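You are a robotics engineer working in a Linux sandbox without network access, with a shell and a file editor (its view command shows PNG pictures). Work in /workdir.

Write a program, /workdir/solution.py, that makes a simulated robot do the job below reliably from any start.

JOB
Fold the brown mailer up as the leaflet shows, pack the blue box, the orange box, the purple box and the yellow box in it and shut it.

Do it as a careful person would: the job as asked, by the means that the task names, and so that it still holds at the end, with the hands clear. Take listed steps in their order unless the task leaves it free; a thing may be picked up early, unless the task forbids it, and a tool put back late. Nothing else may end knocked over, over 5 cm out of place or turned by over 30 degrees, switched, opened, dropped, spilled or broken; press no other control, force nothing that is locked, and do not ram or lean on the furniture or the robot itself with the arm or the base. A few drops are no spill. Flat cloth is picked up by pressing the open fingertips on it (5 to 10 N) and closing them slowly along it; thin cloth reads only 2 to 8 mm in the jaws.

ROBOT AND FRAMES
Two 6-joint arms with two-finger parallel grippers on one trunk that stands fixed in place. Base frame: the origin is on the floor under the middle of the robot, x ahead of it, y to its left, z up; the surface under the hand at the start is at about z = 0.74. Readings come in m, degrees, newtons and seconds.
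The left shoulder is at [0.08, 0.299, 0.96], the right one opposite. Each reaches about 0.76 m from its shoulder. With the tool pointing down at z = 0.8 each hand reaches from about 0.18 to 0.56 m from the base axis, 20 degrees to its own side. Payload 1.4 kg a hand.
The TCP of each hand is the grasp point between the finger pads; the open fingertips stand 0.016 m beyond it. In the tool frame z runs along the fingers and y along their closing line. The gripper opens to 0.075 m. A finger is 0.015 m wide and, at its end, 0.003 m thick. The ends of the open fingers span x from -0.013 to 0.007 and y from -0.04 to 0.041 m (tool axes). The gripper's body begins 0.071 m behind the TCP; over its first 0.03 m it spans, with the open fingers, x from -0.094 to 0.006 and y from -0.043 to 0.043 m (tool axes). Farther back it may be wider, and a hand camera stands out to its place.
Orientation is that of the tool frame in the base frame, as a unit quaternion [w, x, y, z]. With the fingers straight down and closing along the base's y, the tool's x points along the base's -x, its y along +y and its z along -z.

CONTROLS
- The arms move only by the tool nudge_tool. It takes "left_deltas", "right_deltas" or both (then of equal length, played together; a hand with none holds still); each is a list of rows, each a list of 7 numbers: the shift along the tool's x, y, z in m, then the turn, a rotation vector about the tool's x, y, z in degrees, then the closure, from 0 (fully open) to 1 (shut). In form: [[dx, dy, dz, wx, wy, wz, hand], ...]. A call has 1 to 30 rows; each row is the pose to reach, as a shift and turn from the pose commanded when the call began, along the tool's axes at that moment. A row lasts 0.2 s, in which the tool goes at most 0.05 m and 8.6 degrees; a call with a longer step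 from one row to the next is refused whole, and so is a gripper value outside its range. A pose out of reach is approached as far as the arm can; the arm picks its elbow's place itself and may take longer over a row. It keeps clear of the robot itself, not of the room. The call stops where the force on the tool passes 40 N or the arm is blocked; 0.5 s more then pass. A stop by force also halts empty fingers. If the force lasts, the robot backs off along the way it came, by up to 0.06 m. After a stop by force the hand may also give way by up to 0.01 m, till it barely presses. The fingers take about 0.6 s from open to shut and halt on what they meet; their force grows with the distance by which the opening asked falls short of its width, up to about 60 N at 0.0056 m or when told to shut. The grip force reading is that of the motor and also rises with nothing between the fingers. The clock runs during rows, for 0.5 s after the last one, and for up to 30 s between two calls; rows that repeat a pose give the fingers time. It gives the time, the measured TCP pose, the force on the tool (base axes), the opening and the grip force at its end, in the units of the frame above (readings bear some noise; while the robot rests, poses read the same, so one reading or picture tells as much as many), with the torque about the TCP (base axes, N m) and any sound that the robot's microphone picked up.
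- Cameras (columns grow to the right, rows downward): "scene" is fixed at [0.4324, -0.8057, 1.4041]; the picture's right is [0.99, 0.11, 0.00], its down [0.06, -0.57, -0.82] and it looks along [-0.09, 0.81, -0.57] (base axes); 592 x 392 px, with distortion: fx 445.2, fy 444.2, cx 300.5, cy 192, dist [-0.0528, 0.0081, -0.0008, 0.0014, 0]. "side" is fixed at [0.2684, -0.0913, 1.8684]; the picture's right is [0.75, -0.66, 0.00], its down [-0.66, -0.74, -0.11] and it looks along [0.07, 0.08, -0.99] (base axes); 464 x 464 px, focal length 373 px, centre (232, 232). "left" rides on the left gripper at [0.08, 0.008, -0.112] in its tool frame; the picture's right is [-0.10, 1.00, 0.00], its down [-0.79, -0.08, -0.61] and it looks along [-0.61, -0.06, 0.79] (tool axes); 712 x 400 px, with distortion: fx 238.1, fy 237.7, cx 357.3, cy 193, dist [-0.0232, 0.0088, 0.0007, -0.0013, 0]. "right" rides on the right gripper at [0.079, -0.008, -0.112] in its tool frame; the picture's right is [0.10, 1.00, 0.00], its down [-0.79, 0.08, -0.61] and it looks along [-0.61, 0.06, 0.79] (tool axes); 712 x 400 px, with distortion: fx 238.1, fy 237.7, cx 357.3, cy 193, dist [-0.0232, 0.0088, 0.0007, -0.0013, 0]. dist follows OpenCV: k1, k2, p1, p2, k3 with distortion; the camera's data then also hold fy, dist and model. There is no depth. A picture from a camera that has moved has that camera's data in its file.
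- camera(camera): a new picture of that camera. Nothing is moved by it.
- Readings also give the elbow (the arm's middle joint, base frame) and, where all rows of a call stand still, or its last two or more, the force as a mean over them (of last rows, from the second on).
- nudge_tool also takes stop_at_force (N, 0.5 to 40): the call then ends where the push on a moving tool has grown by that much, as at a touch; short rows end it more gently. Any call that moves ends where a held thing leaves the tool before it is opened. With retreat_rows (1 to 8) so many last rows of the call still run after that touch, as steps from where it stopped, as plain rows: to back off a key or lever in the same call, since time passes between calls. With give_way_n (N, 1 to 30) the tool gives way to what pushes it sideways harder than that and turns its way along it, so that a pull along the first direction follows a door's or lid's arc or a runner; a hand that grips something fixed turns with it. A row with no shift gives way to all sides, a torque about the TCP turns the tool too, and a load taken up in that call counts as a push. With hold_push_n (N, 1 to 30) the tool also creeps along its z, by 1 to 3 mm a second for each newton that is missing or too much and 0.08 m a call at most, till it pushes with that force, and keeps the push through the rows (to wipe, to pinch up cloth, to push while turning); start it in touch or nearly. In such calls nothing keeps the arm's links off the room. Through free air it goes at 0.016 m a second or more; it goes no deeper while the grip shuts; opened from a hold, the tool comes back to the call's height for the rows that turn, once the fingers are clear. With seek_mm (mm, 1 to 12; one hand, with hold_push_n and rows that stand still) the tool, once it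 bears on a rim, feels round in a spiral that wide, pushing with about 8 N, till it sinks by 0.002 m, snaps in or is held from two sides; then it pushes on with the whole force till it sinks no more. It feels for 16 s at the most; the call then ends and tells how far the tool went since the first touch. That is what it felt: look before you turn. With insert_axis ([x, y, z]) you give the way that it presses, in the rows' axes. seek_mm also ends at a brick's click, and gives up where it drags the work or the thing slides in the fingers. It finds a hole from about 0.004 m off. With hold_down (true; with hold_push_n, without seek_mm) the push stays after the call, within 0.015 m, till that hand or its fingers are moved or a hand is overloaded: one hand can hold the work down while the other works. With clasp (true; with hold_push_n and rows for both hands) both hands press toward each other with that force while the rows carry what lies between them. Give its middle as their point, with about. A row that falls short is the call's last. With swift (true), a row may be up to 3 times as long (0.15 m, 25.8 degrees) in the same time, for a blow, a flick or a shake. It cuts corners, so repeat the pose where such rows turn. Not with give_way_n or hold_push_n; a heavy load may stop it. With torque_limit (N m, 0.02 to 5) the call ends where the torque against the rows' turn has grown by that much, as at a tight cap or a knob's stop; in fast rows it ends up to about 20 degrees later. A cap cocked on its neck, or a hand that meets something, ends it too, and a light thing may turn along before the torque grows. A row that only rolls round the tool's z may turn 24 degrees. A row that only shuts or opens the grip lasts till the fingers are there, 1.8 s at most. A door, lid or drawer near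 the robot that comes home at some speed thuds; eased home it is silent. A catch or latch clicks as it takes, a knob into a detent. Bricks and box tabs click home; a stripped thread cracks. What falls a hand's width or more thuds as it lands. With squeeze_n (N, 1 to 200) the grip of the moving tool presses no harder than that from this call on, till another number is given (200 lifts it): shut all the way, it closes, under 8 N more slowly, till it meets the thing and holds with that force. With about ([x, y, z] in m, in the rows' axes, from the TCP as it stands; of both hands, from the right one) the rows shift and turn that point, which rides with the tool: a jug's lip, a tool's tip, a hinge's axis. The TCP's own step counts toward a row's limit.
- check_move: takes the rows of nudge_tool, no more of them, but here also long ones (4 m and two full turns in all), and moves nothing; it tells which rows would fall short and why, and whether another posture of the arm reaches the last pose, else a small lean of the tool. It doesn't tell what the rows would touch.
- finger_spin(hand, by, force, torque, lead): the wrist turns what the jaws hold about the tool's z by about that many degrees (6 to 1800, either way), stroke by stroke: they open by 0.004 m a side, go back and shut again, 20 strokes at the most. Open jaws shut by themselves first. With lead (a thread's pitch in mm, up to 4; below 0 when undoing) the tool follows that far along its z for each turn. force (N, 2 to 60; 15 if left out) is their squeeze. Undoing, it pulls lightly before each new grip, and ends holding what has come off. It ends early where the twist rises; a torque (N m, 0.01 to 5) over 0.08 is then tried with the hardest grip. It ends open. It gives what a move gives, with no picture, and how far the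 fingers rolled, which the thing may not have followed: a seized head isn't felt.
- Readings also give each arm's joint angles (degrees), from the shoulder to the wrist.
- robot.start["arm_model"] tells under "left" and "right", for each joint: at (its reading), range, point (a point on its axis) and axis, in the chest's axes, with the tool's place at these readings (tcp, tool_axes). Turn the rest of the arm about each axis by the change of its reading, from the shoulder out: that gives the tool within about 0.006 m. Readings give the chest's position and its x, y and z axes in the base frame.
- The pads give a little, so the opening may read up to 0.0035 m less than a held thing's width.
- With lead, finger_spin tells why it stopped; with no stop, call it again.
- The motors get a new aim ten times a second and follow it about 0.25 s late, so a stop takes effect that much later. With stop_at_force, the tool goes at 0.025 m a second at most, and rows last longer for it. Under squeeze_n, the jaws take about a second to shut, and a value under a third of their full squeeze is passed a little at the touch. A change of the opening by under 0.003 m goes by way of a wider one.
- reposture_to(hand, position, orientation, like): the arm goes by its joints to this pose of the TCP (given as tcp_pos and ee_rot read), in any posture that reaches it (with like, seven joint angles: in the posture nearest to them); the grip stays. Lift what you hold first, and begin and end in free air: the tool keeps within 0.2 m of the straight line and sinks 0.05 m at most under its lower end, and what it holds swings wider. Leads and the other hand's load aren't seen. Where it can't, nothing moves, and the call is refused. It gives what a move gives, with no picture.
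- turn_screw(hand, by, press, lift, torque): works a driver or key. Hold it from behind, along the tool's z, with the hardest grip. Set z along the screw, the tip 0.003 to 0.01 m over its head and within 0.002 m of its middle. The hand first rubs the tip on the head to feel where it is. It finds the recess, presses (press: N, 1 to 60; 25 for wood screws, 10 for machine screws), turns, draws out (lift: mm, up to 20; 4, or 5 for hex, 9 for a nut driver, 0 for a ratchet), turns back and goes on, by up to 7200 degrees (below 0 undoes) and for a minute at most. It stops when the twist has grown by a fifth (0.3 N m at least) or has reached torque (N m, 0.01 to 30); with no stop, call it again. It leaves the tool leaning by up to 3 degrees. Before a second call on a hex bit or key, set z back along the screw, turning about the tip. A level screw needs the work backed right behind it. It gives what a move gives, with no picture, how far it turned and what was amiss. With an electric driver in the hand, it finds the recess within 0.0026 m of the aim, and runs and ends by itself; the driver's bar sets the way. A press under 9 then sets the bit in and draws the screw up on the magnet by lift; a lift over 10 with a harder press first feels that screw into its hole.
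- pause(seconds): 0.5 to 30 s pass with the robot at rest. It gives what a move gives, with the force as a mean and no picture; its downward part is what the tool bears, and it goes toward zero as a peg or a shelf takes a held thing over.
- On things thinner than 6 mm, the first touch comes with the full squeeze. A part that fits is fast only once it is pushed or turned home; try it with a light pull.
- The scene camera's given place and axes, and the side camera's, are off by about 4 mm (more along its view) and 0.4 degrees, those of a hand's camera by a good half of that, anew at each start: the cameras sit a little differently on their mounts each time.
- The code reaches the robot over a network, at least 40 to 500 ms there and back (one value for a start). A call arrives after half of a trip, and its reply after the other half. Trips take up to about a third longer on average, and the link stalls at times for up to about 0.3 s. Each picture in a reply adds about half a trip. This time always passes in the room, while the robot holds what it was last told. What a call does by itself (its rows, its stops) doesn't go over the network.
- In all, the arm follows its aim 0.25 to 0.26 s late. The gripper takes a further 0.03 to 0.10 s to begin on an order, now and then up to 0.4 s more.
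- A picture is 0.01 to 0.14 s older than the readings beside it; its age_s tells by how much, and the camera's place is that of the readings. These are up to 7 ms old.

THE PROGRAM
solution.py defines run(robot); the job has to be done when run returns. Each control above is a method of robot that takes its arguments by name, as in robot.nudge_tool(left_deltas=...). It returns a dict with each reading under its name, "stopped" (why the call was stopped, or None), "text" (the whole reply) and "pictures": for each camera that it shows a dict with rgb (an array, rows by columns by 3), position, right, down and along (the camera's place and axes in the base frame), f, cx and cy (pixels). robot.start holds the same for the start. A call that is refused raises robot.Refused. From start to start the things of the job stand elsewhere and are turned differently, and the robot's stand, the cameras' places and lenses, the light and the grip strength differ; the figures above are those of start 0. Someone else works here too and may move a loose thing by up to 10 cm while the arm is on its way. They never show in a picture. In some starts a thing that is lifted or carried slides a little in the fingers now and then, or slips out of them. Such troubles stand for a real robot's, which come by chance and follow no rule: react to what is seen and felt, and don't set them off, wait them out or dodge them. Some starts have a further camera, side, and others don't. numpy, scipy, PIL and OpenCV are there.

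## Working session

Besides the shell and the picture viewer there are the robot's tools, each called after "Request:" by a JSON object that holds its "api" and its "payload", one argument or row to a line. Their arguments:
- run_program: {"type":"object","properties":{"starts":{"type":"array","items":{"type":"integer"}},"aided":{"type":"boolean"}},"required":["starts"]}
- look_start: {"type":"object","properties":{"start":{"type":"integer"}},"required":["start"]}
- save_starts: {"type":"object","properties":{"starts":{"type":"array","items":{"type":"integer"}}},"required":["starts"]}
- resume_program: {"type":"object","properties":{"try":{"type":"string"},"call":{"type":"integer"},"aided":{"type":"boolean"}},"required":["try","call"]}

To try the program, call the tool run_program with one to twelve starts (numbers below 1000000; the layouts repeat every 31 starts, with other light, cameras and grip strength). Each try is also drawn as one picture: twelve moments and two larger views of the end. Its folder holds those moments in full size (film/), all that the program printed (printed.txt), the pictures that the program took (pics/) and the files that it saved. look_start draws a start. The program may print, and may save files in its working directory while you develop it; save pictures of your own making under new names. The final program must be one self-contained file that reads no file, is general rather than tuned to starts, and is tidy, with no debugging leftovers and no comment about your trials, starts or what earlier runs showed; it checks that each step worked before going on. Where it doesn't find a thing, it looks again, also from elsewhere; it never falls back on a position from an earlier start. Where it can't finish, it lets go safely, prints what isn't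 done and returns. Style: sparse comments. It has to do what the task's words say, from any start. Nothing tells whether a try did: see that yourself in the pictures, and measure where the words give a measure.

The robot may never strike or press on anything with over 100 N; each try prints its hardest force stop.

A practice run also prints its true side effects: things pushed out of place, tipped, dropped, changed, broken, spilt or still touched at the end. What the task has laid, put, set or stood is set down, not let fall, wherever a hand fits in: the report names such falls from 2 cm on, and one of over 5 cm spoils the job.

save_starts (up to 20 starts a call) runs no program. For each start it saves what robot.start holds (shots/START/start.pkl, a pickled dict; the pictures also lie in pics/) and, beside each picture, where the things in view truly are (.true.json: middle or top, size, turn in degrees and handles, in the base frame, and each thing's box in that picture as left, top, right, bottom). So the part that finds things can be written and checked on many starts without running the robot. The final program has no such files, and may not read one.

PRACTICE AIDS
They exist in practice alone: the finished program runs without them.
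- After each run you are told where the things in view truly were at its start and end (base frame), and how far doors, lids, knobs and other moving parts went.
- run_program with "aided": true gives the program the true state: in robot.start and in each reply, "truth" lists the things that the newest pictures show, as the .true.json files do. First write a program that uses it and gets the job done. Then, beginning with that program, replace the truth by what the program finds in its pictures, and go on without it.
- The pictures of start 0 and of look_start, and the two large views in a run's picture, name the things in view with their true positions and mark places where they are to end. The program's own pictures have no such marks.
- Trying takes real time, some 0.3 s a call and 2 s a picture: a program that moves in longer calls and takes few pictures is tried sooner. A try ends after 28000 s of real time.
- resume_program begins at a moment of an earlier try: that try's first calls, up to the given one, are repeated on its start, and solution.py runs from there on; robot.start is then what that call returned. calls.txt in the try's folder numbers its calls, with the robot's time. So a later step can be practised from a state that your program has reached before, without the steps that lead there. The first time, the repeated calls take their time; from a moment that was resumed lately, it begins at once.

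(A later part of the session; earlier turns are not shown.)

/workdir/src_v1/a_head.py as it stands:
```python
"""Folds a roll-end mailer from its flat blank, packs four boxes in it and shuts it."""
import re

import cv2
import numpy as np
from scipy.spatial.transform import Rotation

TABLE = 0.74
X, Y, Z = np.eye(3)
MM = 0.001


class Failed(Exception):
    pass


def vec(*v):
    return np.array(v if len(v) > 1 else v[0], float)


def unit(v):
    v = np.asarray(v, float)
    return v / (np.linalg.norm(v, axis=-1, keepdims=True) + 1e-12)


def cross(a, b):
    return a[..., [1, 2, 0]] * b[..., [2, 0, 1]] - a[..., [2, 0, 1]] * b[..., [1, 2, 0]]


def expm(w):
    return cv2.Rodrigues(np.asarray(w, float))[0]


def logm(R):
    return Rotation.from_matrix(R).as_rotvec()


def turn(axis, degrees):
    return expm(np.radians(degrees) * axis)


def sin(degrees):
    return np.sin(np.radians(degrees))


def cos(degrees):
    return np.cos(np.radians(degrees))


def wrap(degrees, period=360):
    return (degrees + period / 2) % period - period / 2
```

```bash
cd /workdir && cat src/a_head.py src/b_chain.py src/c_model.py src/e_rig.py
```

```text
"""Folds a roll-end mailer from its flat blank, packs four boxes in it and shuts it."""
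import re
from contextlib import suppress

import cv2
import numpy as np
from scipy.ndimage import map_coordinates
from scipy.optimize import minimize
from scipy.spatial.distance import cdist
from scipy.spatial.transform import Rotation

TABLE = 0.74
X, Y, Z = np.eye(3)
MM = 0.001


class Failed(Exception):
    pass


def vec(*v):
    return np.array(v if len(v) > 1 else v[0], float)


def unit(v):
    v = np.asarray(v, float)
    return v / (np.linalg.norm(v, axis=-1, keepdims=True) + 1e-12)


def cross(a, b):
    return a[..., [1, 2, 0]] * b[..., [2, 0, 1]] - a[..., [2, 0, 1]] * b[..., [1, 2, 0]]


def expm(w):
    return cv2.Rodrigues(np.asarray(w, float))[0]


def logm(R):
    return Rotation.from_matrix(R).as_rotvec()


def turn(axis, degrees):
    return expm(np.radians(degrees) * axis)


def sin(degrees):
    return np.sin(np.radians(degrees))


def cos(degrees):
    return np.cos(np.radians(degrees))


def wrap(degrees, period=360):
    return (degrees + period / 2) % period - period / 2


# ---------------------------------------------------------------- arm model

TIP = vec(0, 0, 0.016)
SAG = np.radians([0, 0.07, 0.05, 0.41, 0.55, 0])    # gear flex per N m
PLAY = np.radians([0.18, 0, 0, 0, 0.08, 0.08])     # backlash that gravity doesn't take up
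DRAG = np.radians([0.25, 0.55, 0.55, 0.45, 0.42, 0.43])    # lag from friction
STIFFNESS = vec(80, 80, 80, 10, 10, 10)
USUAL_LOAD = vec(0, 9, 5, 0.7, 0, 0)


class Chain:
    """Kinematics of one arm up to the middle of its fingertips."""

    def __init__(self, model, chest, chest_axes):
        C = vec(chest_axes).T
        self.used = [i for i, a in enumerate(model["axis"]) if np.linalg.norm(a) > 0.5]
        self.axis = unit(vec(model["axis"])[self.used] @ C.T)
        self.point = vec(model["point"])[self.used] @ C.T + chest
        self.at = np.radians(model["at"])[self.used]
        self.low, self.high = np.radians(model["range"])[self.used].T
        self.R = Rotation.from_matrix(C @ vec(model["tool_axes"]).T).as_matrix()
        self.tip = C @ vec(model["tcp"]) + chest + self.R @ TIP

    def fk(self, q):
        R, t = np.eye(3), np.zeros(3)
        axes, points = np.empty((6, 3)), np.empty((6, 3))
        for i, angle in enumerate(q - self.at):
            axes[i], points[i] = R @ self.axis[i], R @ self.point[i] + t
            R = R @ expm(self.axis[i] * angle)
            t = points[i] - R @ self.point[i]
        return R @ self.tip + t, R @ self.R, axes, points

    def ik(self, p, R, q, low=None, high=None):
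        low, high = (self.low, self.high) if low is None else (low, high)
        q = np.clip(q, low, high)
        for _ in range(40):
            p0, R0, axes, points = self.fk(q)
            miss = np.r_[p - p0, 0.05 * logm(R @ R0.T)]
            J = np.r_[cross(axes, p0 - points).T, 0.05 * axes.T]
            for _ in range(2):
                step = np.linalg.solve(J.T @ J + 1e-6 * np.eye(6), J.T @ miss)
                J[:, ((q <= low) & (step < 0)) | ((q >= high) & (step > 0))] = 0
            size = abs(step).max()
            if size < 1e-4:
                break
            q = np.clip(q + step * min(1, 0.3 / size), low, high)
        return q, np.linalg.norm(miss)

    def yielding(self, q, push):
        p, _, axes, points = self.fk(q)
        return (cross(axes, p - points) @ push[:3] + axes @ push[3:]) * (1 / STIFFNESS + SAG)

    def load(self, q):
        p, R, axes, at = self.fk(q)
        mass = vec(0, 1.4, 1.0, 0.45, 0.4, 0.7)
        where = vec(at[0], (at[1] + at[2]) / 2, (at[2] + at[3]) / 2, at[4], at[5],
                    p + R @ vec(-0.044, 0, -0.106))
        moment = vec([mass[j:] @ (where[j:] - at[j]) for j in range(6)])
        return 9.8 * (cross(moment, -Z) * axes).sum(1) - USUAL_LOAD


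# ---------------------------------------------------------------- mailer model
# The mailer's frame, in mm: x to its right, y toward its lid, z up from the table.

CARD = 3.0
HALF_DEPTH, HALF_WIDTH, HEIGHT, LID = 56.5, 103.2, 55.0, 109.8


def mirrored(half):
    return half + [(-u, v) for u, v in half[::-1]]


def cut_panels():
    """name: (parent, point of its crease, axis of its crease, outline when flat)"""
    panels = {
        "base": (None, (0, 56.5), -X, mirrored([(103.2, -56.5), (103.2, 56.5)])),
        "front": ("base", (0, -56.5), -X, mirrored(
            [(4, -101), (9, -105), (11, -111.5), (101, -111.5), (101, -56.5)])),
        "back": ("base", (0, 56.5), X, mirrored([(101, 56.5), (101, 111.5)])),
        "lid": ("back", (0, 111.5), X, mirrored([(93, 111.5), (93, 221.3)])),
        "flap": ("lid", (0, 221.3), X, mirrored(
            [(87.5, 221.3), (87.5, 250), (86, 257.5), (82, 263.6), (76, 267.7), (68.5, 269.2)])),
    }
    ear = [(100, 59.3), (149, 59.3), (152, 62.3), (152, 93.7), (127.5, 107.6), (100, 109.3)]
    for s in (-1, 1):
        for name, parent, u, outline in (
                ("front ear", "front", 100, [(u, -v) for u, v in ear[::-1]]),
                ("back ear", "back", 100, ear),
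                ("outer", "base", 103.2, [(103.2, -57.5), (158.3, -57.5), (158.3, 57.5), (103.2, 57.5)]),
                ("top", ("outer", s), 158.3, [(158.3, -53.3), (165.2, -53.3), (165.2, 53.3), (158.3, 53.3)]),
                ("inner", ("top", s), 165.2, [(165.2, -53.3), (218, -50.2), (218, 50.2), (165.2, 53.3)]),
                ("wing", "lid", 91.8, [(91.8, 114), (103, 117), (113, 124), (122, 134), (130, 146),
                                       (138, 160), (138, 197.5), (91.8, 214)])):
            panels[name, s] = (parent, (s * u, 0), -s * Y, [(s * u, v) for u, v in outline][::s])
    return panels


PANELS = cut_panels()
NAMES = list(PANELS)
INDEX = {name: i for i, name in enumerate(NAMES)}
PARENT = [INDEX.get(panel[0], -1) for panel in PANELS.values()]
PIVOT = vec([(*panel[1], CARD / 2) for panel in PANELS.values()]) * MM
AXIS = vec([panel[2] for panel in PANELS.values()])
OUTLINE = [vec(panel[3]) for panel in PANELS.values()]


def carried_by():
    carried = np.eye(len(NAMES), dtype=bool)
    for i in range(1, len(NAMES)):
        carried[i] |= carried[PARENT[i]]
    return carried


def panel_masks():
    masks = np.zeros((len(NAMES), 600, 600), np.uint8)
    for mask, outline in zip(masks, OUTLINE):
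        cv2.fillPoly(mask, [np.round((outline + 300) * 8).astype(np.int32)], 1, shift=3)
    return masks.astype(bool)


def edge_points(step=4):
    owner, points, outward = [], [], []
    for i, outline in enumerate(OUTLINE):
        for a, b in zip(outline, np.roll(outline, -1, 0)):
            count = int(np.linalg.norm(b - a) / step)
            for p in [a + (b - a) * (k + 0.5) / count for k in range(count)]:
                if not (abs(p[0]) > 217 and 16 < abs(p[1]) < 43):
                    owner.append(i)
                    points.append((*p, CARD / 2))
                    outward.append(unit([b[1] - a[1], a[0] - b[0], 0]))
    return np.array(owner), vec(points) * MM, vec(outward)


CARRIED = carried_by()
MASKS = panel_masks()
EDGE_OWNER, EDGE_POINT, EDGE_OUT = edge_points()
EDGE_CUT = ~MASKS.any(0)[tuple((EDGE_POINT / MM + 1.3 * EDGE_OUT + 300.5).astype(int).T[1::-1])]


class Shape:
    """The panels' places for a pose (x, y, yaw) and crease angles in radians."""

    def __init__(self, pose, angles):
        self.R, self.t = np.empty((len(NAMES), 3, 3)), np.empty((len(NAMES), 3))
        for i, parent in enumerate(PARENT):
            R, t = (self.R[parent], self.t[parent]) if i else (expm(Z * pose[2]), vec(pose[0], pose[1], TABLE))
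            self.R[i] = R @ expm(AXIS[i] * angles[i])
            self.t[i] = t + (R - self.R[i]) @ PIVOT[i]

    def place(self, owner, points):
        return self.direct(owner, points) + self.t[owner]

    def direct(self, owner, directions):
        return np.einsum("...ij,...j->...i", self.R[owner], directions)

    def corners(self, i):
        return self.place(i, np.c_[OUTLINE[i], np.full(len(OUTLINE[i]), CARD / 2)] * MM)

    def cast(self, origin, rays, panels=slice(None)):
        """Distance along each ray to each panel; infinite where it misses."""
        o = np.einsum("kji,kj->ki", self.R[panels], origin - self.t[panels])[:, None]
        d = rays @ self.R[panels]
        reach = (CARD / 2 * MM - o[..., 2]) / (d[..., 2] + 1e-12)
        uv = np.clip((o[..., :2] + reach[..., None] * d[..., :2]) / MM + 300.5, 0, 599).astype(int)
        hit = MASKS[np.arange(len(NAMES))[panels, None], uv[..., 1], uv[..., 0]]
        return np.where(hit & (reach > 0), reach, np.inf)


# ---------------------------------------------------------------- moving

OPEN = 75.0
SIDE_NAME = {-1: "left", 1: "right"}


class Pose:
    """Place of the fingertips' middle, the tool's axes, the opening in mm and the push that the tool exerts."""

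    def __init__(self, p, R, gap=0.0, push=np.zeros(6)):
        self.p, self.R, self.gap, self.push = p, R, gap, push

    def toward(self, other, share):
        return Pose(self.p + share * (other.p - self.p), self.R @ expm(share * logm(self.R.T @ other.R)),
                    self.gap + share * (other.gap - self.gap), self.push + share * (other.push - self.push))

    def shifted(self, by):
        return Pose(self.p + by, self.R, self.gap)

    def turned(self, point, axis, degrees):
        R = turn(axis, degrees)
        return Pose(point + R @ (self.p - point), R @ self.R, self.gap)

    def opened(self, gap):
        return Pose(self.p, self.R, gap)


def attitude(camera, lean=0.0, tilt=0.0):
    """Fingers down, the camera at a bearing; the hand leans toward it and tilts to the left of it."""
    return turn(Z, camera) @ turn(X, -tilt) @ turn(Y, lean) @ np.diag([1.0, -1, -1])


def above(s, x, y, height, camera=-90.0, lean=0.0, tilt=0.0, gap=OPEN):
    """A pose over the table, written for the right side and mirrored by s; y counts outward."""
    return Pose(vec(x, -s * y, TABLE + height), attitude(s * (camera - 90), lean, s * tilt), gap)


class Arm:
    def __init__(self, name, belief, reply):
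        self.name, self.belief, self.chain = name, belief, belief.chains[name]
        self.read(reply)
        self.adopt()

    def read(self, reply):
        self.q = np.radians(reply[self.name + "_joint angles"])[self.chain.used]
        self.gap = reply[self.name + "_finger_gap"] / MM
        self.force = vec(reply[self.name + "_contact_force"])

    def adopt(self):
        """Takes the present pose as the commanded one."""
        self.aim, self.sent, self.way = self.q, self.q, np.zeros(6)
        self.goal, self.unsure = self.pose(), True

    def slack(self):
        return np.clip((self.sent - self.q) / DRAG * 1.5, -1, 1)

    def pose(self):
        lag = self.sent - self.q
        flex = SAG * STIFFNESS * (lag - np.clip(lag, -DRAG, DRAG))
        q = self.q + self.belief.joint_error(self.name, self.q) - PLAY * self.slack() - flex
        p, R = self.chain.fk(q)[:2]
        return Pose(p + self.belief.offset(self.name, R), R, self.gap)

    def solve(self, pose, seed):
        error = self.belief.joint_error(self.name, seed)
        low, high = self.chain.low + np.radians([2, 2, 28, 2, 2, 2]), self.chain.high - np.radians([2, 2, 6, 2, 2, 2])
        q, miss = self.chain.ik(pose.p - self.belief.offset(self.name, pose.R), pose.R, seed + error,
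                                low + error, high + error)
        return q - error, miss

    def compliance(self):
        p, _, axes, points = self.chain.fk(self.aim)
        J = cross(axes, p - points)
        return J.T * (1 / STIFFNESS + SAG) @ J

    def lead(self, push):
        """Joint offsets that make the push, short of the lag at which the arm counts as blocked."""
        if not push.any():
            return 0
        lag = np.linalg.norm(self.compliance() @ push[:3]) / MM
        return self.chain.yielding(self.aim, push) / max(1, lag / (42 + 3.2 * np.linalg.norm(push[:3])))

    def rows_between(self, a, b, step, swing):
        give = self.compliance() @ (b.push - a.push)[:3]
        return (max(np.linalg.norm(b.p - a.p) / MM / step, np.degrees(np.linalg.norm(logm(a.R.T @ b.R))) / swing)
                + np.linalg.norm(give) / 0.012)

    def rows(self, poses):
        """Rows for nudge_tool that lead each joint by as much as friction and push hold it back."""
        p0, R0 = p, R = self.chain.fk(self.sent)[:2]
        rows, self.miss = [], 0
        for pose in poses:
            q, miss = self.solve(pose, self.aim)
            self.miss = max(self.miss, miss)
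            self.way = np.clip(self.way + (q - self.aim) / np.radians(0.2), -1, 1)
            self.aim, self.goal = q, pose
            wanted = q + (DRAG + PLAY) * self.way + self.lead(pose.push)
            p1, R1 = self.chain.fk(wanted)[:2]
            length = max(np.linalg.norm(p1 - p) / 0.046, np.linalg.norm(logm(R.T @ R1)) / 0.145, 1)
            self.sent = self.sent + (wanted - self.sent) / length
            p, R = self.chain.fk(self.sent)[:2]
            row = np.r_[R0.T @ (p - R @ TIP - p0 + R0 @ TIP), np.degrees(logm(R0.T @ R)),
                        np.clip(1 - pose.gap / OPEN, 0, 1)]
            rows.append([float(value) for value in row])
        return rows


class Rig:
    """The two arms and the cameras. Side -1 is the left, +1 the right."""

    def __init__(self, robot):
        self.robot = robot
        start = robot.start
        self.belief = Belief({hand: Chain(start["arm_model"][hand], vec(start["chest position"]),
                                          start["chest axes"]) for hand in HANDS})
        self.arm = {s: Arm(name, self.belief, start) for s, name in SIDE_NAME.items()}
        self.fixed = [name for name in ("scene", "side") if name in start["pictures"]]
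        self.heard = ""

    def view(self, name, picture=None):
        name = SIDE_NAME.get(name, name)
        picture = picture or self.robot.camera(camera=name)["pictures"][name]
        for arm in self.arm.values():
            if arm.name == name:
                return View(name, picture, arm.q, arm.slack())
        return View(name, picture)

    def views(self, *names):
        views = [self.view(name) for name in names]
        for view in views:
            self.belief.seat(view)
        return views

    def look(self, *names):
        return self.belief.absorb(self.views(*names))

    def plan(self, ways, step, swing):
        paths = {s: [self.arm[s].goal] for s in ways}
        for i in range(max(map(len, ways.values()))):
            legs = {s: (paths[s][-1], way[min(i, len(way) - 1)]) for s, way in ways.items()}
            count = int(max(self.arm[s].rows_between(*legs[s], step, swing) for s in legs)) + 1
            for s, (a, b) in legs.items():
                paths[s] += [a.toward(b, (k + 1) / count) for k in range(count)]
        for s, path in paths.items():
            q = self.arm[s].aim
            for pose in path:
                q, miss = self.arm[s].solve(pose, q)
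                if miss > 0.025:
                    raise Failed("a pose was out of reach")
        return {s: path[1:] for s, path in paths.items()}

    def move(self, ways, step=30.0, swing=6.0, wait=0, **options):
        """Leads the hands together through their poses, by up to step mm and swing degrees a row."""
        paths = {s: path + path[-1:] * wait for s, path in self.plan(ways, step, swing).items()}
        slips = 0
        while any(paths.values()):
            rows = {SIDE_NAME[s] + "_deltas": self.arm[s].rows(path[:30]) for s, path in paths.items()}
            reply = self.robot.nudge_tool(**rows, **options)
            self.heard += reply["text"]
            for arm in self.arm.values():
                arm.read(reply)
            if not (reply["stopped"] or "as far as the arm can" in reply["text"]):
                paths = {s: path[30:] for s, path in paths.items()}
                continue
            slip = re.search(r"stopped in row (\d+).*left the tool", reply["text"])
            row = int(slip[1]) - 1 if slip else 0
            rest = {s: paths[s][row:] if s in paths else [arm.goal] for s, arm in self.arm.items()}
            for arm in self.arm.values():
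                arm.adopt()
            slips += 1
            if not slip or slips > 4:
                raise Failed(reply["stopped"] or "a pose was out of reach")
            paths = self.plan(rest, step, swing)

    def anchor(self):
        """A stop leaves the commanded poses known only roughly; in free air this sets them anew."""
        for arm in self.arm.values():
            if arm.unsure:
                p, R = arm.chain.fk(arm.sent)[:2]
                arm.read(self.robot.reposture_to(
                    hand=arm.name, position=(p - R @ TIP).tolist(),
                    orientation=np.roll(Rotation.from_matrix(R).as_quat(), 1).tolist(),
                    like=np.degrees(np.insert(arm.sent, 2, 0)).tolist()))
                arm.unsure = False

    def go(self, s, *poses, **options):
        self.move({s: poses}, **options)

    def both(self, way, **options):
        self.move({s: way(s) for s in self.arm}, **options)

    def at(self, s, u, v, w, camera, lean=0.0, tilt=0.0, gap=0.0, finger=0, push=(0, 0, 0)):
        """A pose in the mailer's frame (mm, degrees), written for the right side and mirrored by s.

        With finger 1 the point is the tip of the finger that a positive tilt lowers, with -1 the other's."""
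        x, y, yaw = self.belief["pose"]
        frame = expm(Z * yaw)
        R = frame @ attitude(90 + s * (camera - 90), lean, s * tilt)
        lever, force = -R[:, 1] * s * finger * gap / 2 * MM, frame @ (vec(push) * [s, 1, 1])
        return Pose(vec(x, y, TABLE) + frame @ vec(s * u, v, w) * MM - lever, R, gap,
                    np.r_[force, cross(lever, force)])

    def crease(self, name):
        shape, i = self.belief.shape(), INDEX[name]
        return shape.place(i, PIVOT[i]), shape.direct(i, AXIS[i])

    def local(self, p):
        x, y, yaw = self.belief["pose"]
        return expm(Z * yaw).T @ (p - vec(x, y, TABLE)) / MM

    def fingertip(self, s, finger=1):
        pose = self.arm[s].pose()
        return self.local(pose.p - s * finger * pose.R[:, 1] * pose.gap / 2 * MM) * [s, 1, 1]
```

```bash
cd /workdir && cat src/d_vision.py
```

```text
# ---------------------------------------------------------------- seeing

HANDS = ("left", "right")
CAMERAS = HANDS + ("scene", "side")


class View:
    """A picture and where its camera really stood."""

    def __init__(self, name, picture, q=None, slack=None):
        self.name, self.q, self.slack = name, q, slack
        self.rgb = np.asarray(picture["rgb"], np.float32)
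        self.told_at = vec(picture["position"])
        axes = vec([picture[k] for k in ("right", "down", "along")]).T
        self.told_R = Rotation.from_matrix(axes).as_matrix()
        self.at, self.R = self.told_at, self.told_R
        self.focal = vec(picture["f"], picture.get("fy", picture["f"]))
        self.centre = vec(picture["cx"], picture["cy"]) - 0.5
        self.dist = vec(picture.get("dist", np.zeros(5)))

    def project(self, points):
        c = (points - self.at) @ self.R
        x, y = np.moveaxis(c[..., :2] / np.maximum(c[..., 2:], 0.01), -1, 0)
        k1, k2, p1, p2, k3 = self.dist
        r = np.minimum(x * x + y * y, 4)
        gain = 1 + r * (k1 + r * (k2 + r * k3))
        return np.stack([x * gain + 2 * p1 * x * y + p2 * (r + 2 * x * x),
                         y * gain + 2 * p2 * x * y + p1 * (r + 2 * y * y)], -1) * self.focal + self.centre

    def shows(self, points, margin=4):
        px = self.project(points)
        size = vec(self.rgb.shape[1::-1])
        return ((points - self.at) @ self.R[:, 2] > 0.02) & ((px > margin) & (px < size - 1 - margin)).all(-1)

    def colours(self, px):
        px = np.clip(px, -9, 2000).astype(np.float32)
        return cv2.remap(self.rgb, px[..., 0], px[..., 1], cv2.INTER_LINEAR)

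    def rays(self, px):
        flat = cv2.undistortPoints(((px - self.centre) / self.focal).reshape(-1, 1, 2), np.eye(3), self.dist)[:, 0]
        return unit(np.c_[flat, np.ones(len(flat))]) @ self.R.T

    def at_height(self, px, z):
        ray = self.rays(px)[0]
        return self.at + ray * (z - self.at[2]) / min(ray[2], -1e-3)

    def hsv(self):
        return np.moveaxis(cv2.cvtColor(cv2.GaussianBlur(self.rgb, (0, 0), 0.7) / 255, cv2.COLOR_RGB2HSV), -1, 0)

    def silhouette(self, shape, panels=range(len(NAMES))):
        mask = np.zeros(self.rgb.shape[:2], np.uint8)
        for i in panels:
            cv2.fillPoly(mask, [np.round(self.project(shape.corners(i))).astype(np.int32)], 1)
        return mask


def warmth(rgb):
    """Above zero on card, well below on the green table, about zero on grey."""
    r, g, b = np.moveaxis(rgb, -1, 0)
    return (r - 0.6 * g - 0.4 * b) / (r + g + 20)


def verdict(w):
    """1 for a warmth that means card, -1 for the table, else 0."""
    return 1.0 * (w > 0.04) - (w < -0.17)


class Belief:
    """Gaussian estimate of the mailer's pose and creases and of the errors of arms and cameras."""

    def __init__(self, chains):
        self.chains, self.part = chains, {}
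        sigma = []
        blocks = [("pose", [0.02, 0.02, 0.1]), ("angles", [1e-4] * len(NAMES))]
        for name in CAMERAS:
            blocks.append(((name, "bloom"), [0.5]))
            if name in HANDS:
                blocks += [((name, "zero"), np.radians([0.8, 0.8, 0.8, 2, 2, 3])),
                           ((name, "jitter"), np.radians([0.12, 0.08, 0.08, 0.15, 0.15, 0.15])),
                           ((name, "sag"), 0.5 * SAG + 1e-7),
                           ((name, "base"), [0.002] * 3), ((name, "tool"), [0.0015] * 3),
                           ((name, "mount"), [0.0025, 0.0015, 0.003] + [0.004] * 3)]
            else:
                blocks.append(((name, "mount"), [0.005] * 3 + [0.007] * 3))
        for key, values in blocks:
            self.part[key] = np.arange(len(sigma), len(sigma) + len(values))
            sigma += list(values)
        self.prior = vec(sigma)
        self.x, self.P = np.zeros(len(sigma)), np.diag(self.prior ** 2)

    def __getitem__(self, key):
        return self.x[self.part[key]]

    def reset(self, index, value, sigma):
        self.x[index] = value
        self.P[index, :] = 0
        self.P[:, index] = 0
        self.P[index, index] = np.square(sigma)

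    def expect(self, name, degrees, spread):
        self.reset(self.part["angles"][INDEX[name]], np.radians(degrees), np.radians(spread))

    def loosen(self, mm, degrees):
        index = self.part["pose"]
        self.P[index, index] += np.square([mm * MM, mm * MM, np.radians(degrees)])

    def angle(self, name):
        return np.degrees(self["angles"][INDEX[name]])

    def spread(self, name):
        i = self.part["angles"][INDEX[name]]
        return np.degrees(np.sqrt(self.P[i, i]))

    def shape(self):
        return Shape(self["pose"], self["angles"])

    def joint_error(self, hand, q):
        return self[hand, "zero"] + (SAG + self[hand, "sag"]) * self.chains[hand].load(q)

    def offset(self, hand, R):
        return self[hand, "base"] + R @ self[hand, "tool"]

    def correct(self, residual, sigma):
        """Kalman update that draws a function of the estimate toward zero."""
        x, error, J = self.x, residual(), []
        for step in np.eye(len(x)) * 1e-6:
            self.x = x + step
            J.append((residual() - error) / 1e-6)
        J = vec(J).T
        S = J @ self.P @ J.T + np.diag(np.square(sigma))
        gain = self.P @ J.T @ np.linalg.inv(S) * (error @ np.linalg.solve(S, error) < 25)
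        self.x, self.P = x - gain @ error, self.P - gain @ S @ gain.T

    def see_fingers(self, views, gaps):
        """Calibrates a hand's camera by where its pictures show the open fingertips."""
        view = views[0]
        chain = self.chains[view.name]

        def tips(gap):
            self.seat(view)
            p, R = chain.fk(self.true_joints(view))[:2]
            return view.project(vec([(7, k * (gap / 2 + 1.6), 0) for k in (-1, 1)]) * MM @ R.T + p
                                + self.offset(view.name, R)) + [0, 2.2]
        seen = tips(OPEN) + np.median([find_tips(v, tips(gap)) - tips(gap) for v, gap in zip(views, gaps)], 0)
        self.correct(lambda: (tips(OPEN) - seen).ravel(), [0.35, 1.2] * 2)

    def true_joints(self, view):
        return view.q + self.joint_error(view.name, view.q) - PLAY * view.slack + self[view.name, "jitter"]

    def seat(self, view):
        """Puts the view's camera in its estimated place; gives the twists that each unknown adds."""
        mount = self[view.name, "mount"]
        spin, slide = np.zeros((2, len(self.x), 3))
        R = np.eye(3)
        if view.name in HANDS:
            chain = self.chains[view.name]
            p0, R0 = chain.fk(view.q)[:2]
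            p, R, axes, points = chain.fk(self.true_joints(view))
            view.at = p + self.offset(view.name, R) + R @ (R0.T @ (view.told_at - p0) + mount[:3])
            slide[self.part[view.name, "base"]], slide[self.part[view.name, "tool"]] = np.eye(3), R.T
            view.R = R @ expm(mount[3:]) @ R0.T @ view.told_R
            for key, gain in (((view.name, "jitter"), 1), ((view.name, "zero"), 1),
                              ((view.name, "sag"), chain.load(view.q)[:, None])):
                spin[self.part[key]], slide[self.part[key]] = gain * axes, gain * cross(points, axes)
        else:
            view.at, view.R = view.told_at + mount[:3], expm(mount[3:]) @ view.told_R
        index = self.part[view.name, "mount"]
        slide[index[:3]], spin[index[3:]], slide[index[3:]] = R.T, R.T, cross(view.at, R.T)
        return spin, slide

    def contours(self, view, shape):
        """Points of the panels' edges that stand against the background."""
        owner = EDGE_OWNER
        points, outward = shape.place(owner, EDGE_POINT), shape.direct(owner, EDGE_OUT)
        normal = shape.R[owner][:, :, 2]
        across = unit(cross(cross(normal, outward), points - view.at))
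        across *= np.sign((across * outward).sum(1))[:, None]
        reach = np.linalg.norm(points - view.at, axis=1)
        seen = shape.cast(view.at, unit(points - view.at)).min(0) > reach - 0.004
        points = points + normal * (CARD / 2 * MM * np.sign((normal * across).sum(1)))[:, None]
        beside = points + across * (0.001 + 3 * reach / view.focal[0])[:, None]
        free = np.isinf(shape.cast(view.at, unit(beside - view.at)).min(0))
        keep = seen & free & view.shows(points)
        return owner[keep], points[keep], across[keep]

    def linearise(self, view):
        spin, slide = self.seat(view)
        shape = self.shape()
        owner, points, across = self.contours(view, shape)
        px = view.project(points)
        flow = np.stack([view.project(points + 1e-4 * axis) - px for axis in (X, Y, Z)], -1) / 1e-4
        along = unit(np.einsum("nij,nj->ni", flow, cross(across, points - view.at)))
        normal = along[:, ::-1] * [1, -1]
        gradient = np.einsum("ni,nij->nj", normal, flow)
        flip = np.sign((gradient * across).sum(1))[:, None]
        normal, gradient = normal * flip, gradient * flip
        moment = cross(points, gradient)
        J = -(moment @ spin.T + gradient @ slide.T)
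        J[:, self.part["pose"]] = np.c_[gradient[:, :2], cross(points - shape.t[0], gradient)[:, 2]]
        every = np.arange(len(NAMES))
        axes, pivots = shape.direct(every, AXIS), shape.place(every, PIVOT)
        J[:, self.part["angles"]] = (moment @ axes.T + gradient @ cross(pivots, axes).T) * CARRIED[owner]
        J[:, self.part[view.name, "bloom"]] = 1
        return px + normal * self[view.name, "bloom"], normal, J

    def measure(self, view, root, shrink):
        px, normal, J = self.linearise(view)
        K = J @ root
        window = np.clip(3 * shrink * np.linalg.norm(K, axis=1), 2.5, 40)
        return (K, window, *find_edges(view, px, normal, window)) if len(px) else None

    def absorb(self, views):
        """Fits the estimate to pictures of one moment; gives the share of the visible outline that agrees."""
        for hand in HANDS:
            self.reset(self.part[hand, "jitter"], 0, self.prior[self.part[hand, "jitter"]])
        x0, root = self.x.copy(), np.linalg.cholesky(self.P)
        z = np.zeros(len(x0))
        for shrink in (1, 0.7, 0.45, 0.25, 0.12, 0.05, 0, 0):
            parts = [part for part in (self.measure(view, root, shrink) for view in views) if part]
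            if not parts:
                self.x = x0
                return 0
            K, window, offset, found, visible = map(np.concatenate, zip(*parts))
            target, scale = offset + K @ z, 0.25 * window
            for _ in range(4):
                weight = found / (1 + ((target - K @ z) / scale) ** 2) / (1 + scale) ** 2
                H = np.eye(len(z)) + K.T @ (K * weight[:, None])
                z = np.linalg.solve(H, K.T @ (weight * target))
            self.x = x0 + root @ z
        self.P = root @ np.linalg.solve(H, root.T)
        self.P = (self.P + self.P.T) / 2
        for view in views:
            self.seat(view)
        return (found & visible & (abs(target - K @ z) < 1.2)).sum() / (visible.sum() + 20)


def find_edges(view, px, normal, window):
    """Offsets along the normals to where card gives way to the table."""
    half = np.ceil(window.max()) + 4
    s = np.arange(-half, half + 0.1, 0.5)
    w = warmth(view.colours(px[:, None] + normal[:, None] * s[:, None]))
    inside, outside, s = w[:, :-12], w[:, 12:], s[6:-6]
    drop = (w[:, 4:-8] - w[:, 8:-4]) * (inside > 0.03) * (verdict(outside) < 0)
    score = drop * np.exp(-0.7 * (s / window[:, None]) ** 2) * (abs(s) <= window[:, None])
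    best, rows = score.argmax(1), np.arange(len(px))
    near = w[rows[:, None], best[:, None] + np.arange(13)]
    share = np.clip((near - near[:, -1:]) / (near[:, :1] - near[:, -1:] + 1e-9), 0, 1)
    visible = verdict(inside[:, len(s) // 2]) * verdict(outside[:, len(s) // 2]) != 0
    return s[best] + 0.5 * share.sum(1) - 3.25, score.max(1) > 0.03, visible


class Silhouette:
    """Rays that met card or table, for finding a pose or a crease's angle without a good guess."""

    def __init__(self, views, belief):
        self.belief, self.views, self.bundles = belief, views, []
        for view in views:
            step = 5 if view.name in HANDS else 3
            px = np.stack(np.meshgrid(*[np.arange(2, size, step) for size in view.rgb.shape[1::-1]]), -1)
            w, rays = warmth(view.colours(px)).ravel(), view.rays(px)
            ground = view.at + rays * (TABLE - view.at[2]) / np.minimum(rays[:, 2:], -0.01)
            vote = np.minimum(verdict(w), ground[:, 0] > 0.2)
            near = np.linalg.norm(cross(belief.shape().t[0] - view.at, rays), axis=1) < 0.3
            self.bundles.append((view.at, rays[near & (vote != 0)], vote[near & (vote != 0)]))

    def score(self, pose, angles, bundles=None, panels=slice(None)):
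        shape = Shape(pose, angles)
        return sum(np.isfinite(shape.cast(at, rays, panels)).any(0) @ vote for at, rays, vote in bundles or self.bundles)

    def relocate(self):
        pose, angles = self.belief["pose"], self.belief["angles"]
        sparse = [(at, rays[::5], vote[::5]) for at, rays, vote in self.bundles]
        for size in (1, -0.4):
            simplex = np.r_[[pose], pose + size * np.diag([0.05, 0.05, 0.3])]
            pose = minimize(lambda x: -self.score(x, angles, sparse), pose, method="Nelder-Mead",
                            options=dict(initial_simplex=simplex, maxfev=80)).x
        self.belief.reset(self.belief.part["pose"], pose, [0.008, 0.008, 0.06])

    def seesaw(self):
        """With its back wall half up, the blank may rest on its floor or on its lid."""
        pose, angles = self.belief["pose"], self.belief["angles"]
        tilt = max(0, angles[INDEX["back"]], key=lambda tilt: self.score(pose, np.r_[tilt, angles[1:]]))
        self.belief.expect("base", np.degrees(tilt), 3 if tilt else 0.01)

    def gauge(self, name, unknown=()):
        """Takes the angle that fits the pictures best; among equals, the one nearest to the expected."""
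        i, pose, angles, shape = INDEX[name], self.belief["pose"], self.belief["angles"], self.belief.shape()
        moving, free = CARRIED[:, i] & [other not in unknown for other in NAMES], []
        for at, rays, vote in self.bundles:
            keep = np.isinf(shape.cast(at, rays, ~CARRIED[:, i])).all(0)
            free.append((at, rays[keep], vote[keep]))
        expected = self.belief.angle(name)

        def merit(degrees):
            angles[i] = np.radians(degrees)
            edges = sum(contrast(view, Shape(pose, angles), moving) for view in self.views)
            return self.score(pose, angles, free, moving) + 8 * edges - 0.4 * abs(degrees - expected)
        self.belief.expect(name, max(np.arange(expected % 3 - 60, 125, 3), key=merit), 3)


def contrast(view, shape, panels):
    """How clearly the picture shows the cut edges of these panels, also against other card."""
    chosen = panels[EDGE_OWNER] & EDGE_CUT
    points = shape.place(EDGE_OWNER[chosen], EDGE_POINT[chosen])
    along = shape.direct(EDGE_OWNER[chosen], cross(EDGE_OUT[chosen], Z))
    reach = np.linalg.norm(points - view.at, axis=1)
    seen = view.shows(points) & (shape.cast(view.at, unit(points - view.at)).min(0) > reach - 0.004)
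    px = view.project(points)
    normal = unit(view.project(points + MM * along) - px)[:, ::-1] * [1, -1]
    rgb = view.colours(px[:, None] + normal[:, None] * np.arange(-2.5, 3)[:, None])
    w = warmth(rgb)
    step = np.minimum(np.ptp(np.log(rgb[..., 0] + 10), axis=1), 0.4) * (w.max(1) > 0.05)
    return (step - 0.15) @ (seen & verdict(w[:, [0, -1]]).all(1))


def find_tips(view, guesses):
    """The topmost dark points near the guessed pixels."""
    tips, steps = [], np.arange(-14, 14.1, 0.25)
    for guess in guesses:
        px = np.stack(np.meshgrid(steps, steps), -1) + guess
        light = view.colours(px).max(-1)
        dark = light <= (np.percentile(light, 4) + np.median(light)) / 2
        _, labels, stats, _ = cv2.connectedComponentsWithStats(np.uint8(dark))
        finger = px[labels == 1 + stats[1:, 4].argmax()]
        top = finger[:, 1].min()
        tips.append((finger[finger[:, 1] < top + 3, 0].mean(), top))
    return vec(tips)


def locate_blank(views):
    """Rough pose of the flat blank, by matching its outline to the table seen from above."""
    cell = 0.006
    x, y = np.meshgrid(np.arange(-0.15, 1.0, cell), np.arange(-0.7, 0.7, cell))
    ground = np.stack([x, y, np.full_like(x, TABLE)], -1)
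    evidence = np.zeros(x.shape, np.float32)
    for view in views:
        w = warmth(view.colours(view.project(ground))) * view.shows(ground)
        evidence += (w > 0.04) * 1.0 - (w < -0.04)
    best = (-np.inf, None)
    for yaw in range(0, 360, 4):
        blank = np.zeros((105, 105), np.uint8)
        for outline in OUTLINE:
            corners = outline @ turn(Z, yaw)[:2, :2].T * MM / cell + 52
            cv2.fillPoly(blank, [np.round(corners * 8).astype(np.int32)], 1, shift=3)
        ring = cv2.dilate(blank, np.ones((9, 9))) - blank
        template = (blank / blank.sum() - ring / ring.sum()).astype(np.float32)
        _, score, _, (i, j) = cv2.minMaxLoc(cv2.matchTemplate(evidence, template, cv2.TM_CCORR))
        if score > best[0]:
            best = (score, vec(x[j + 52, i + 52], y[j + 52, i + 52], np.radians(wrap(yaw))))
    return best[1], best[0] / len(views)


def find_leaflet(views):
    """Points on the table that the white leaflet hides from the robot."""
    x, y = np.meshgrid(np.arange(0.52, 0.85, 0.004), np.arange(-0.4, 0.4, 0.004))
    ground = np.stack([x, y, np.full_like(x, TABLE)], -1)
    votes = np.zeros(x.shape)
    for view in views:
        rgb = view.colours(view.project(ground))
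        dim, bright = rgb.min(-1), rgb.max(-1)
        votes += view.shows(ground) * (1.0 * (dim > np.maximum(0.8 * bright, 125)) - (dim < 0.75 * bright - 5))
    return ground[cv2.morphologyEx(np.uint8(votes > 1), cv2.MORPH_OPEN, np.ones((3, 3))) > 0]


# name: size in mm, range of hue, least saturation
BOXES = {"orange": ((62, 28, 28), (10, 43), 0.33), "purple": ((62, 28, 28), (245, 325), 0.17),
         "blue": ((96, 35, 35), (197, 240), 0.33), "yellow": ((58, 22, 22), (43, 68), 0.45)}
CUBE = vec([(i, j, k) for i in (-1, 1) for j in (-1, 1) for k in (-1, 1)]) / 2


class Paint:
    """Where a picture shows one box's colour and where it shows the table."""

    def __init__(self, view, name, ignored=None):
        size, (low, high), least = BOXES[name]
        hue, saturation, value = view.hsv()
        self.view, self.corners = view, CUBE * size * MM
        self.mask = (low < hue) & (hue < high) & (saturation > least) & (saturation * value > 0.09)
        if ignored is not None:
            self.mask &= cv2.dilate(view.silhouette(ignored), np.ones((5, 5))) == 0
        table = (110 < hue) & (hue < 186) & (saturation > 0.2)
        self.sums = [np.pad(np.cumsum(mask, 1), ((1, 1), (1, 0))).astype(float) for mask in (self.mask, table)]

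    def areas(self, centre, R, margin=0.0):
        """Pixels of colour, of table and of anything inside the outline of a box that lies so."""
        corners = (self.corners + margin * np.sign(self.corners)) @ R.T + centre
        hull = cv2.convexHull(self.view.project(corners).astype(np.float32))[:, 0]
        sides = np.roll(hull, -1, 0) - hull
        px = hull[:, None] + sides[:, None] * np.arange(0.025, 1, 0.05)[:, None]
        counts = [map_coordinates(sums, [px[..., 1] + 1, px[..., 0] + 0.5], order=1, mode="nearest").mean(1)
                  @ sides[:, 1] for sums in self.sums]
        return vec(*counts, cv2.contourArea(hull))

    def blobs(self, z):
        _, _, stats, middles = cv2.connectedComponentsWithStats(
            cv2.morphologyEx(np.uint8(self.mask), cv2.MORPH_CLOSE, np.ones((5, 5))))
        return [self.view.at_height(middle, z) for middle, area in zip(middles[1:], stats[1:, 4]) if area > 25]


def fit_box(paints, lie, start, steps):
    """The parameters of lie(), which gives a centre and axes, that cover most colour and least table."""
    def loss(x):
        return sum(paint.areas(*lie(x)) @ (-1, 1, 0.1) for paint in paints)
    return minimize(loss, start, method="Nelder-Mead",
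                    options=dict(initial_simplex=np.r_[[start], start + np.diag(steps)], maxfev=140)).x


def find_box(name, views, mailer):
    """A box's x, y and yaw on the table, or None."""
    paints = [Paint(view, name, mailer if name in ("orange", "yellow") else None) for view in views]
    z = TABLE + BOXES[name][0][2] / 2 * MM

    def lie(x):
        return vec(x[0], x[1], z), turn(Z, x[2])

    def merit(x):
        merits = []
        for paint in paints:
            if paint.view.shows(lie(x)[0]):
                inner = paint.areas(*lie(x))
                ring = paint.areas(*lie(x), 0.012) - inner
                inner, ring = inner / inner[2], ring / ring[2]
                merits.append((inner[0] - inner[1] - 2 * ring[0]) * min(1, 1.6 * ring[1]))
        return sum(merits)

    spots = [vec(p[0], p[1], 0) for paint in paints for p in paint.blobs(z) if 0.1 < p[0] < 0.85 and abs(p[1]) < 0.7]
    starts = [max((spot + yaw * Z for yaw in range(0, 180, 30)), key=merit) for spot in spots]
    fits = [fit_box(paints, lie, start, (0.008, 0.008, 15)) for start in sorted(starts, key=merit)[-4:]]
    best = max(fits, key=merit, default=None)
    return best if fits and merit(best) > 0.3 else None
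```

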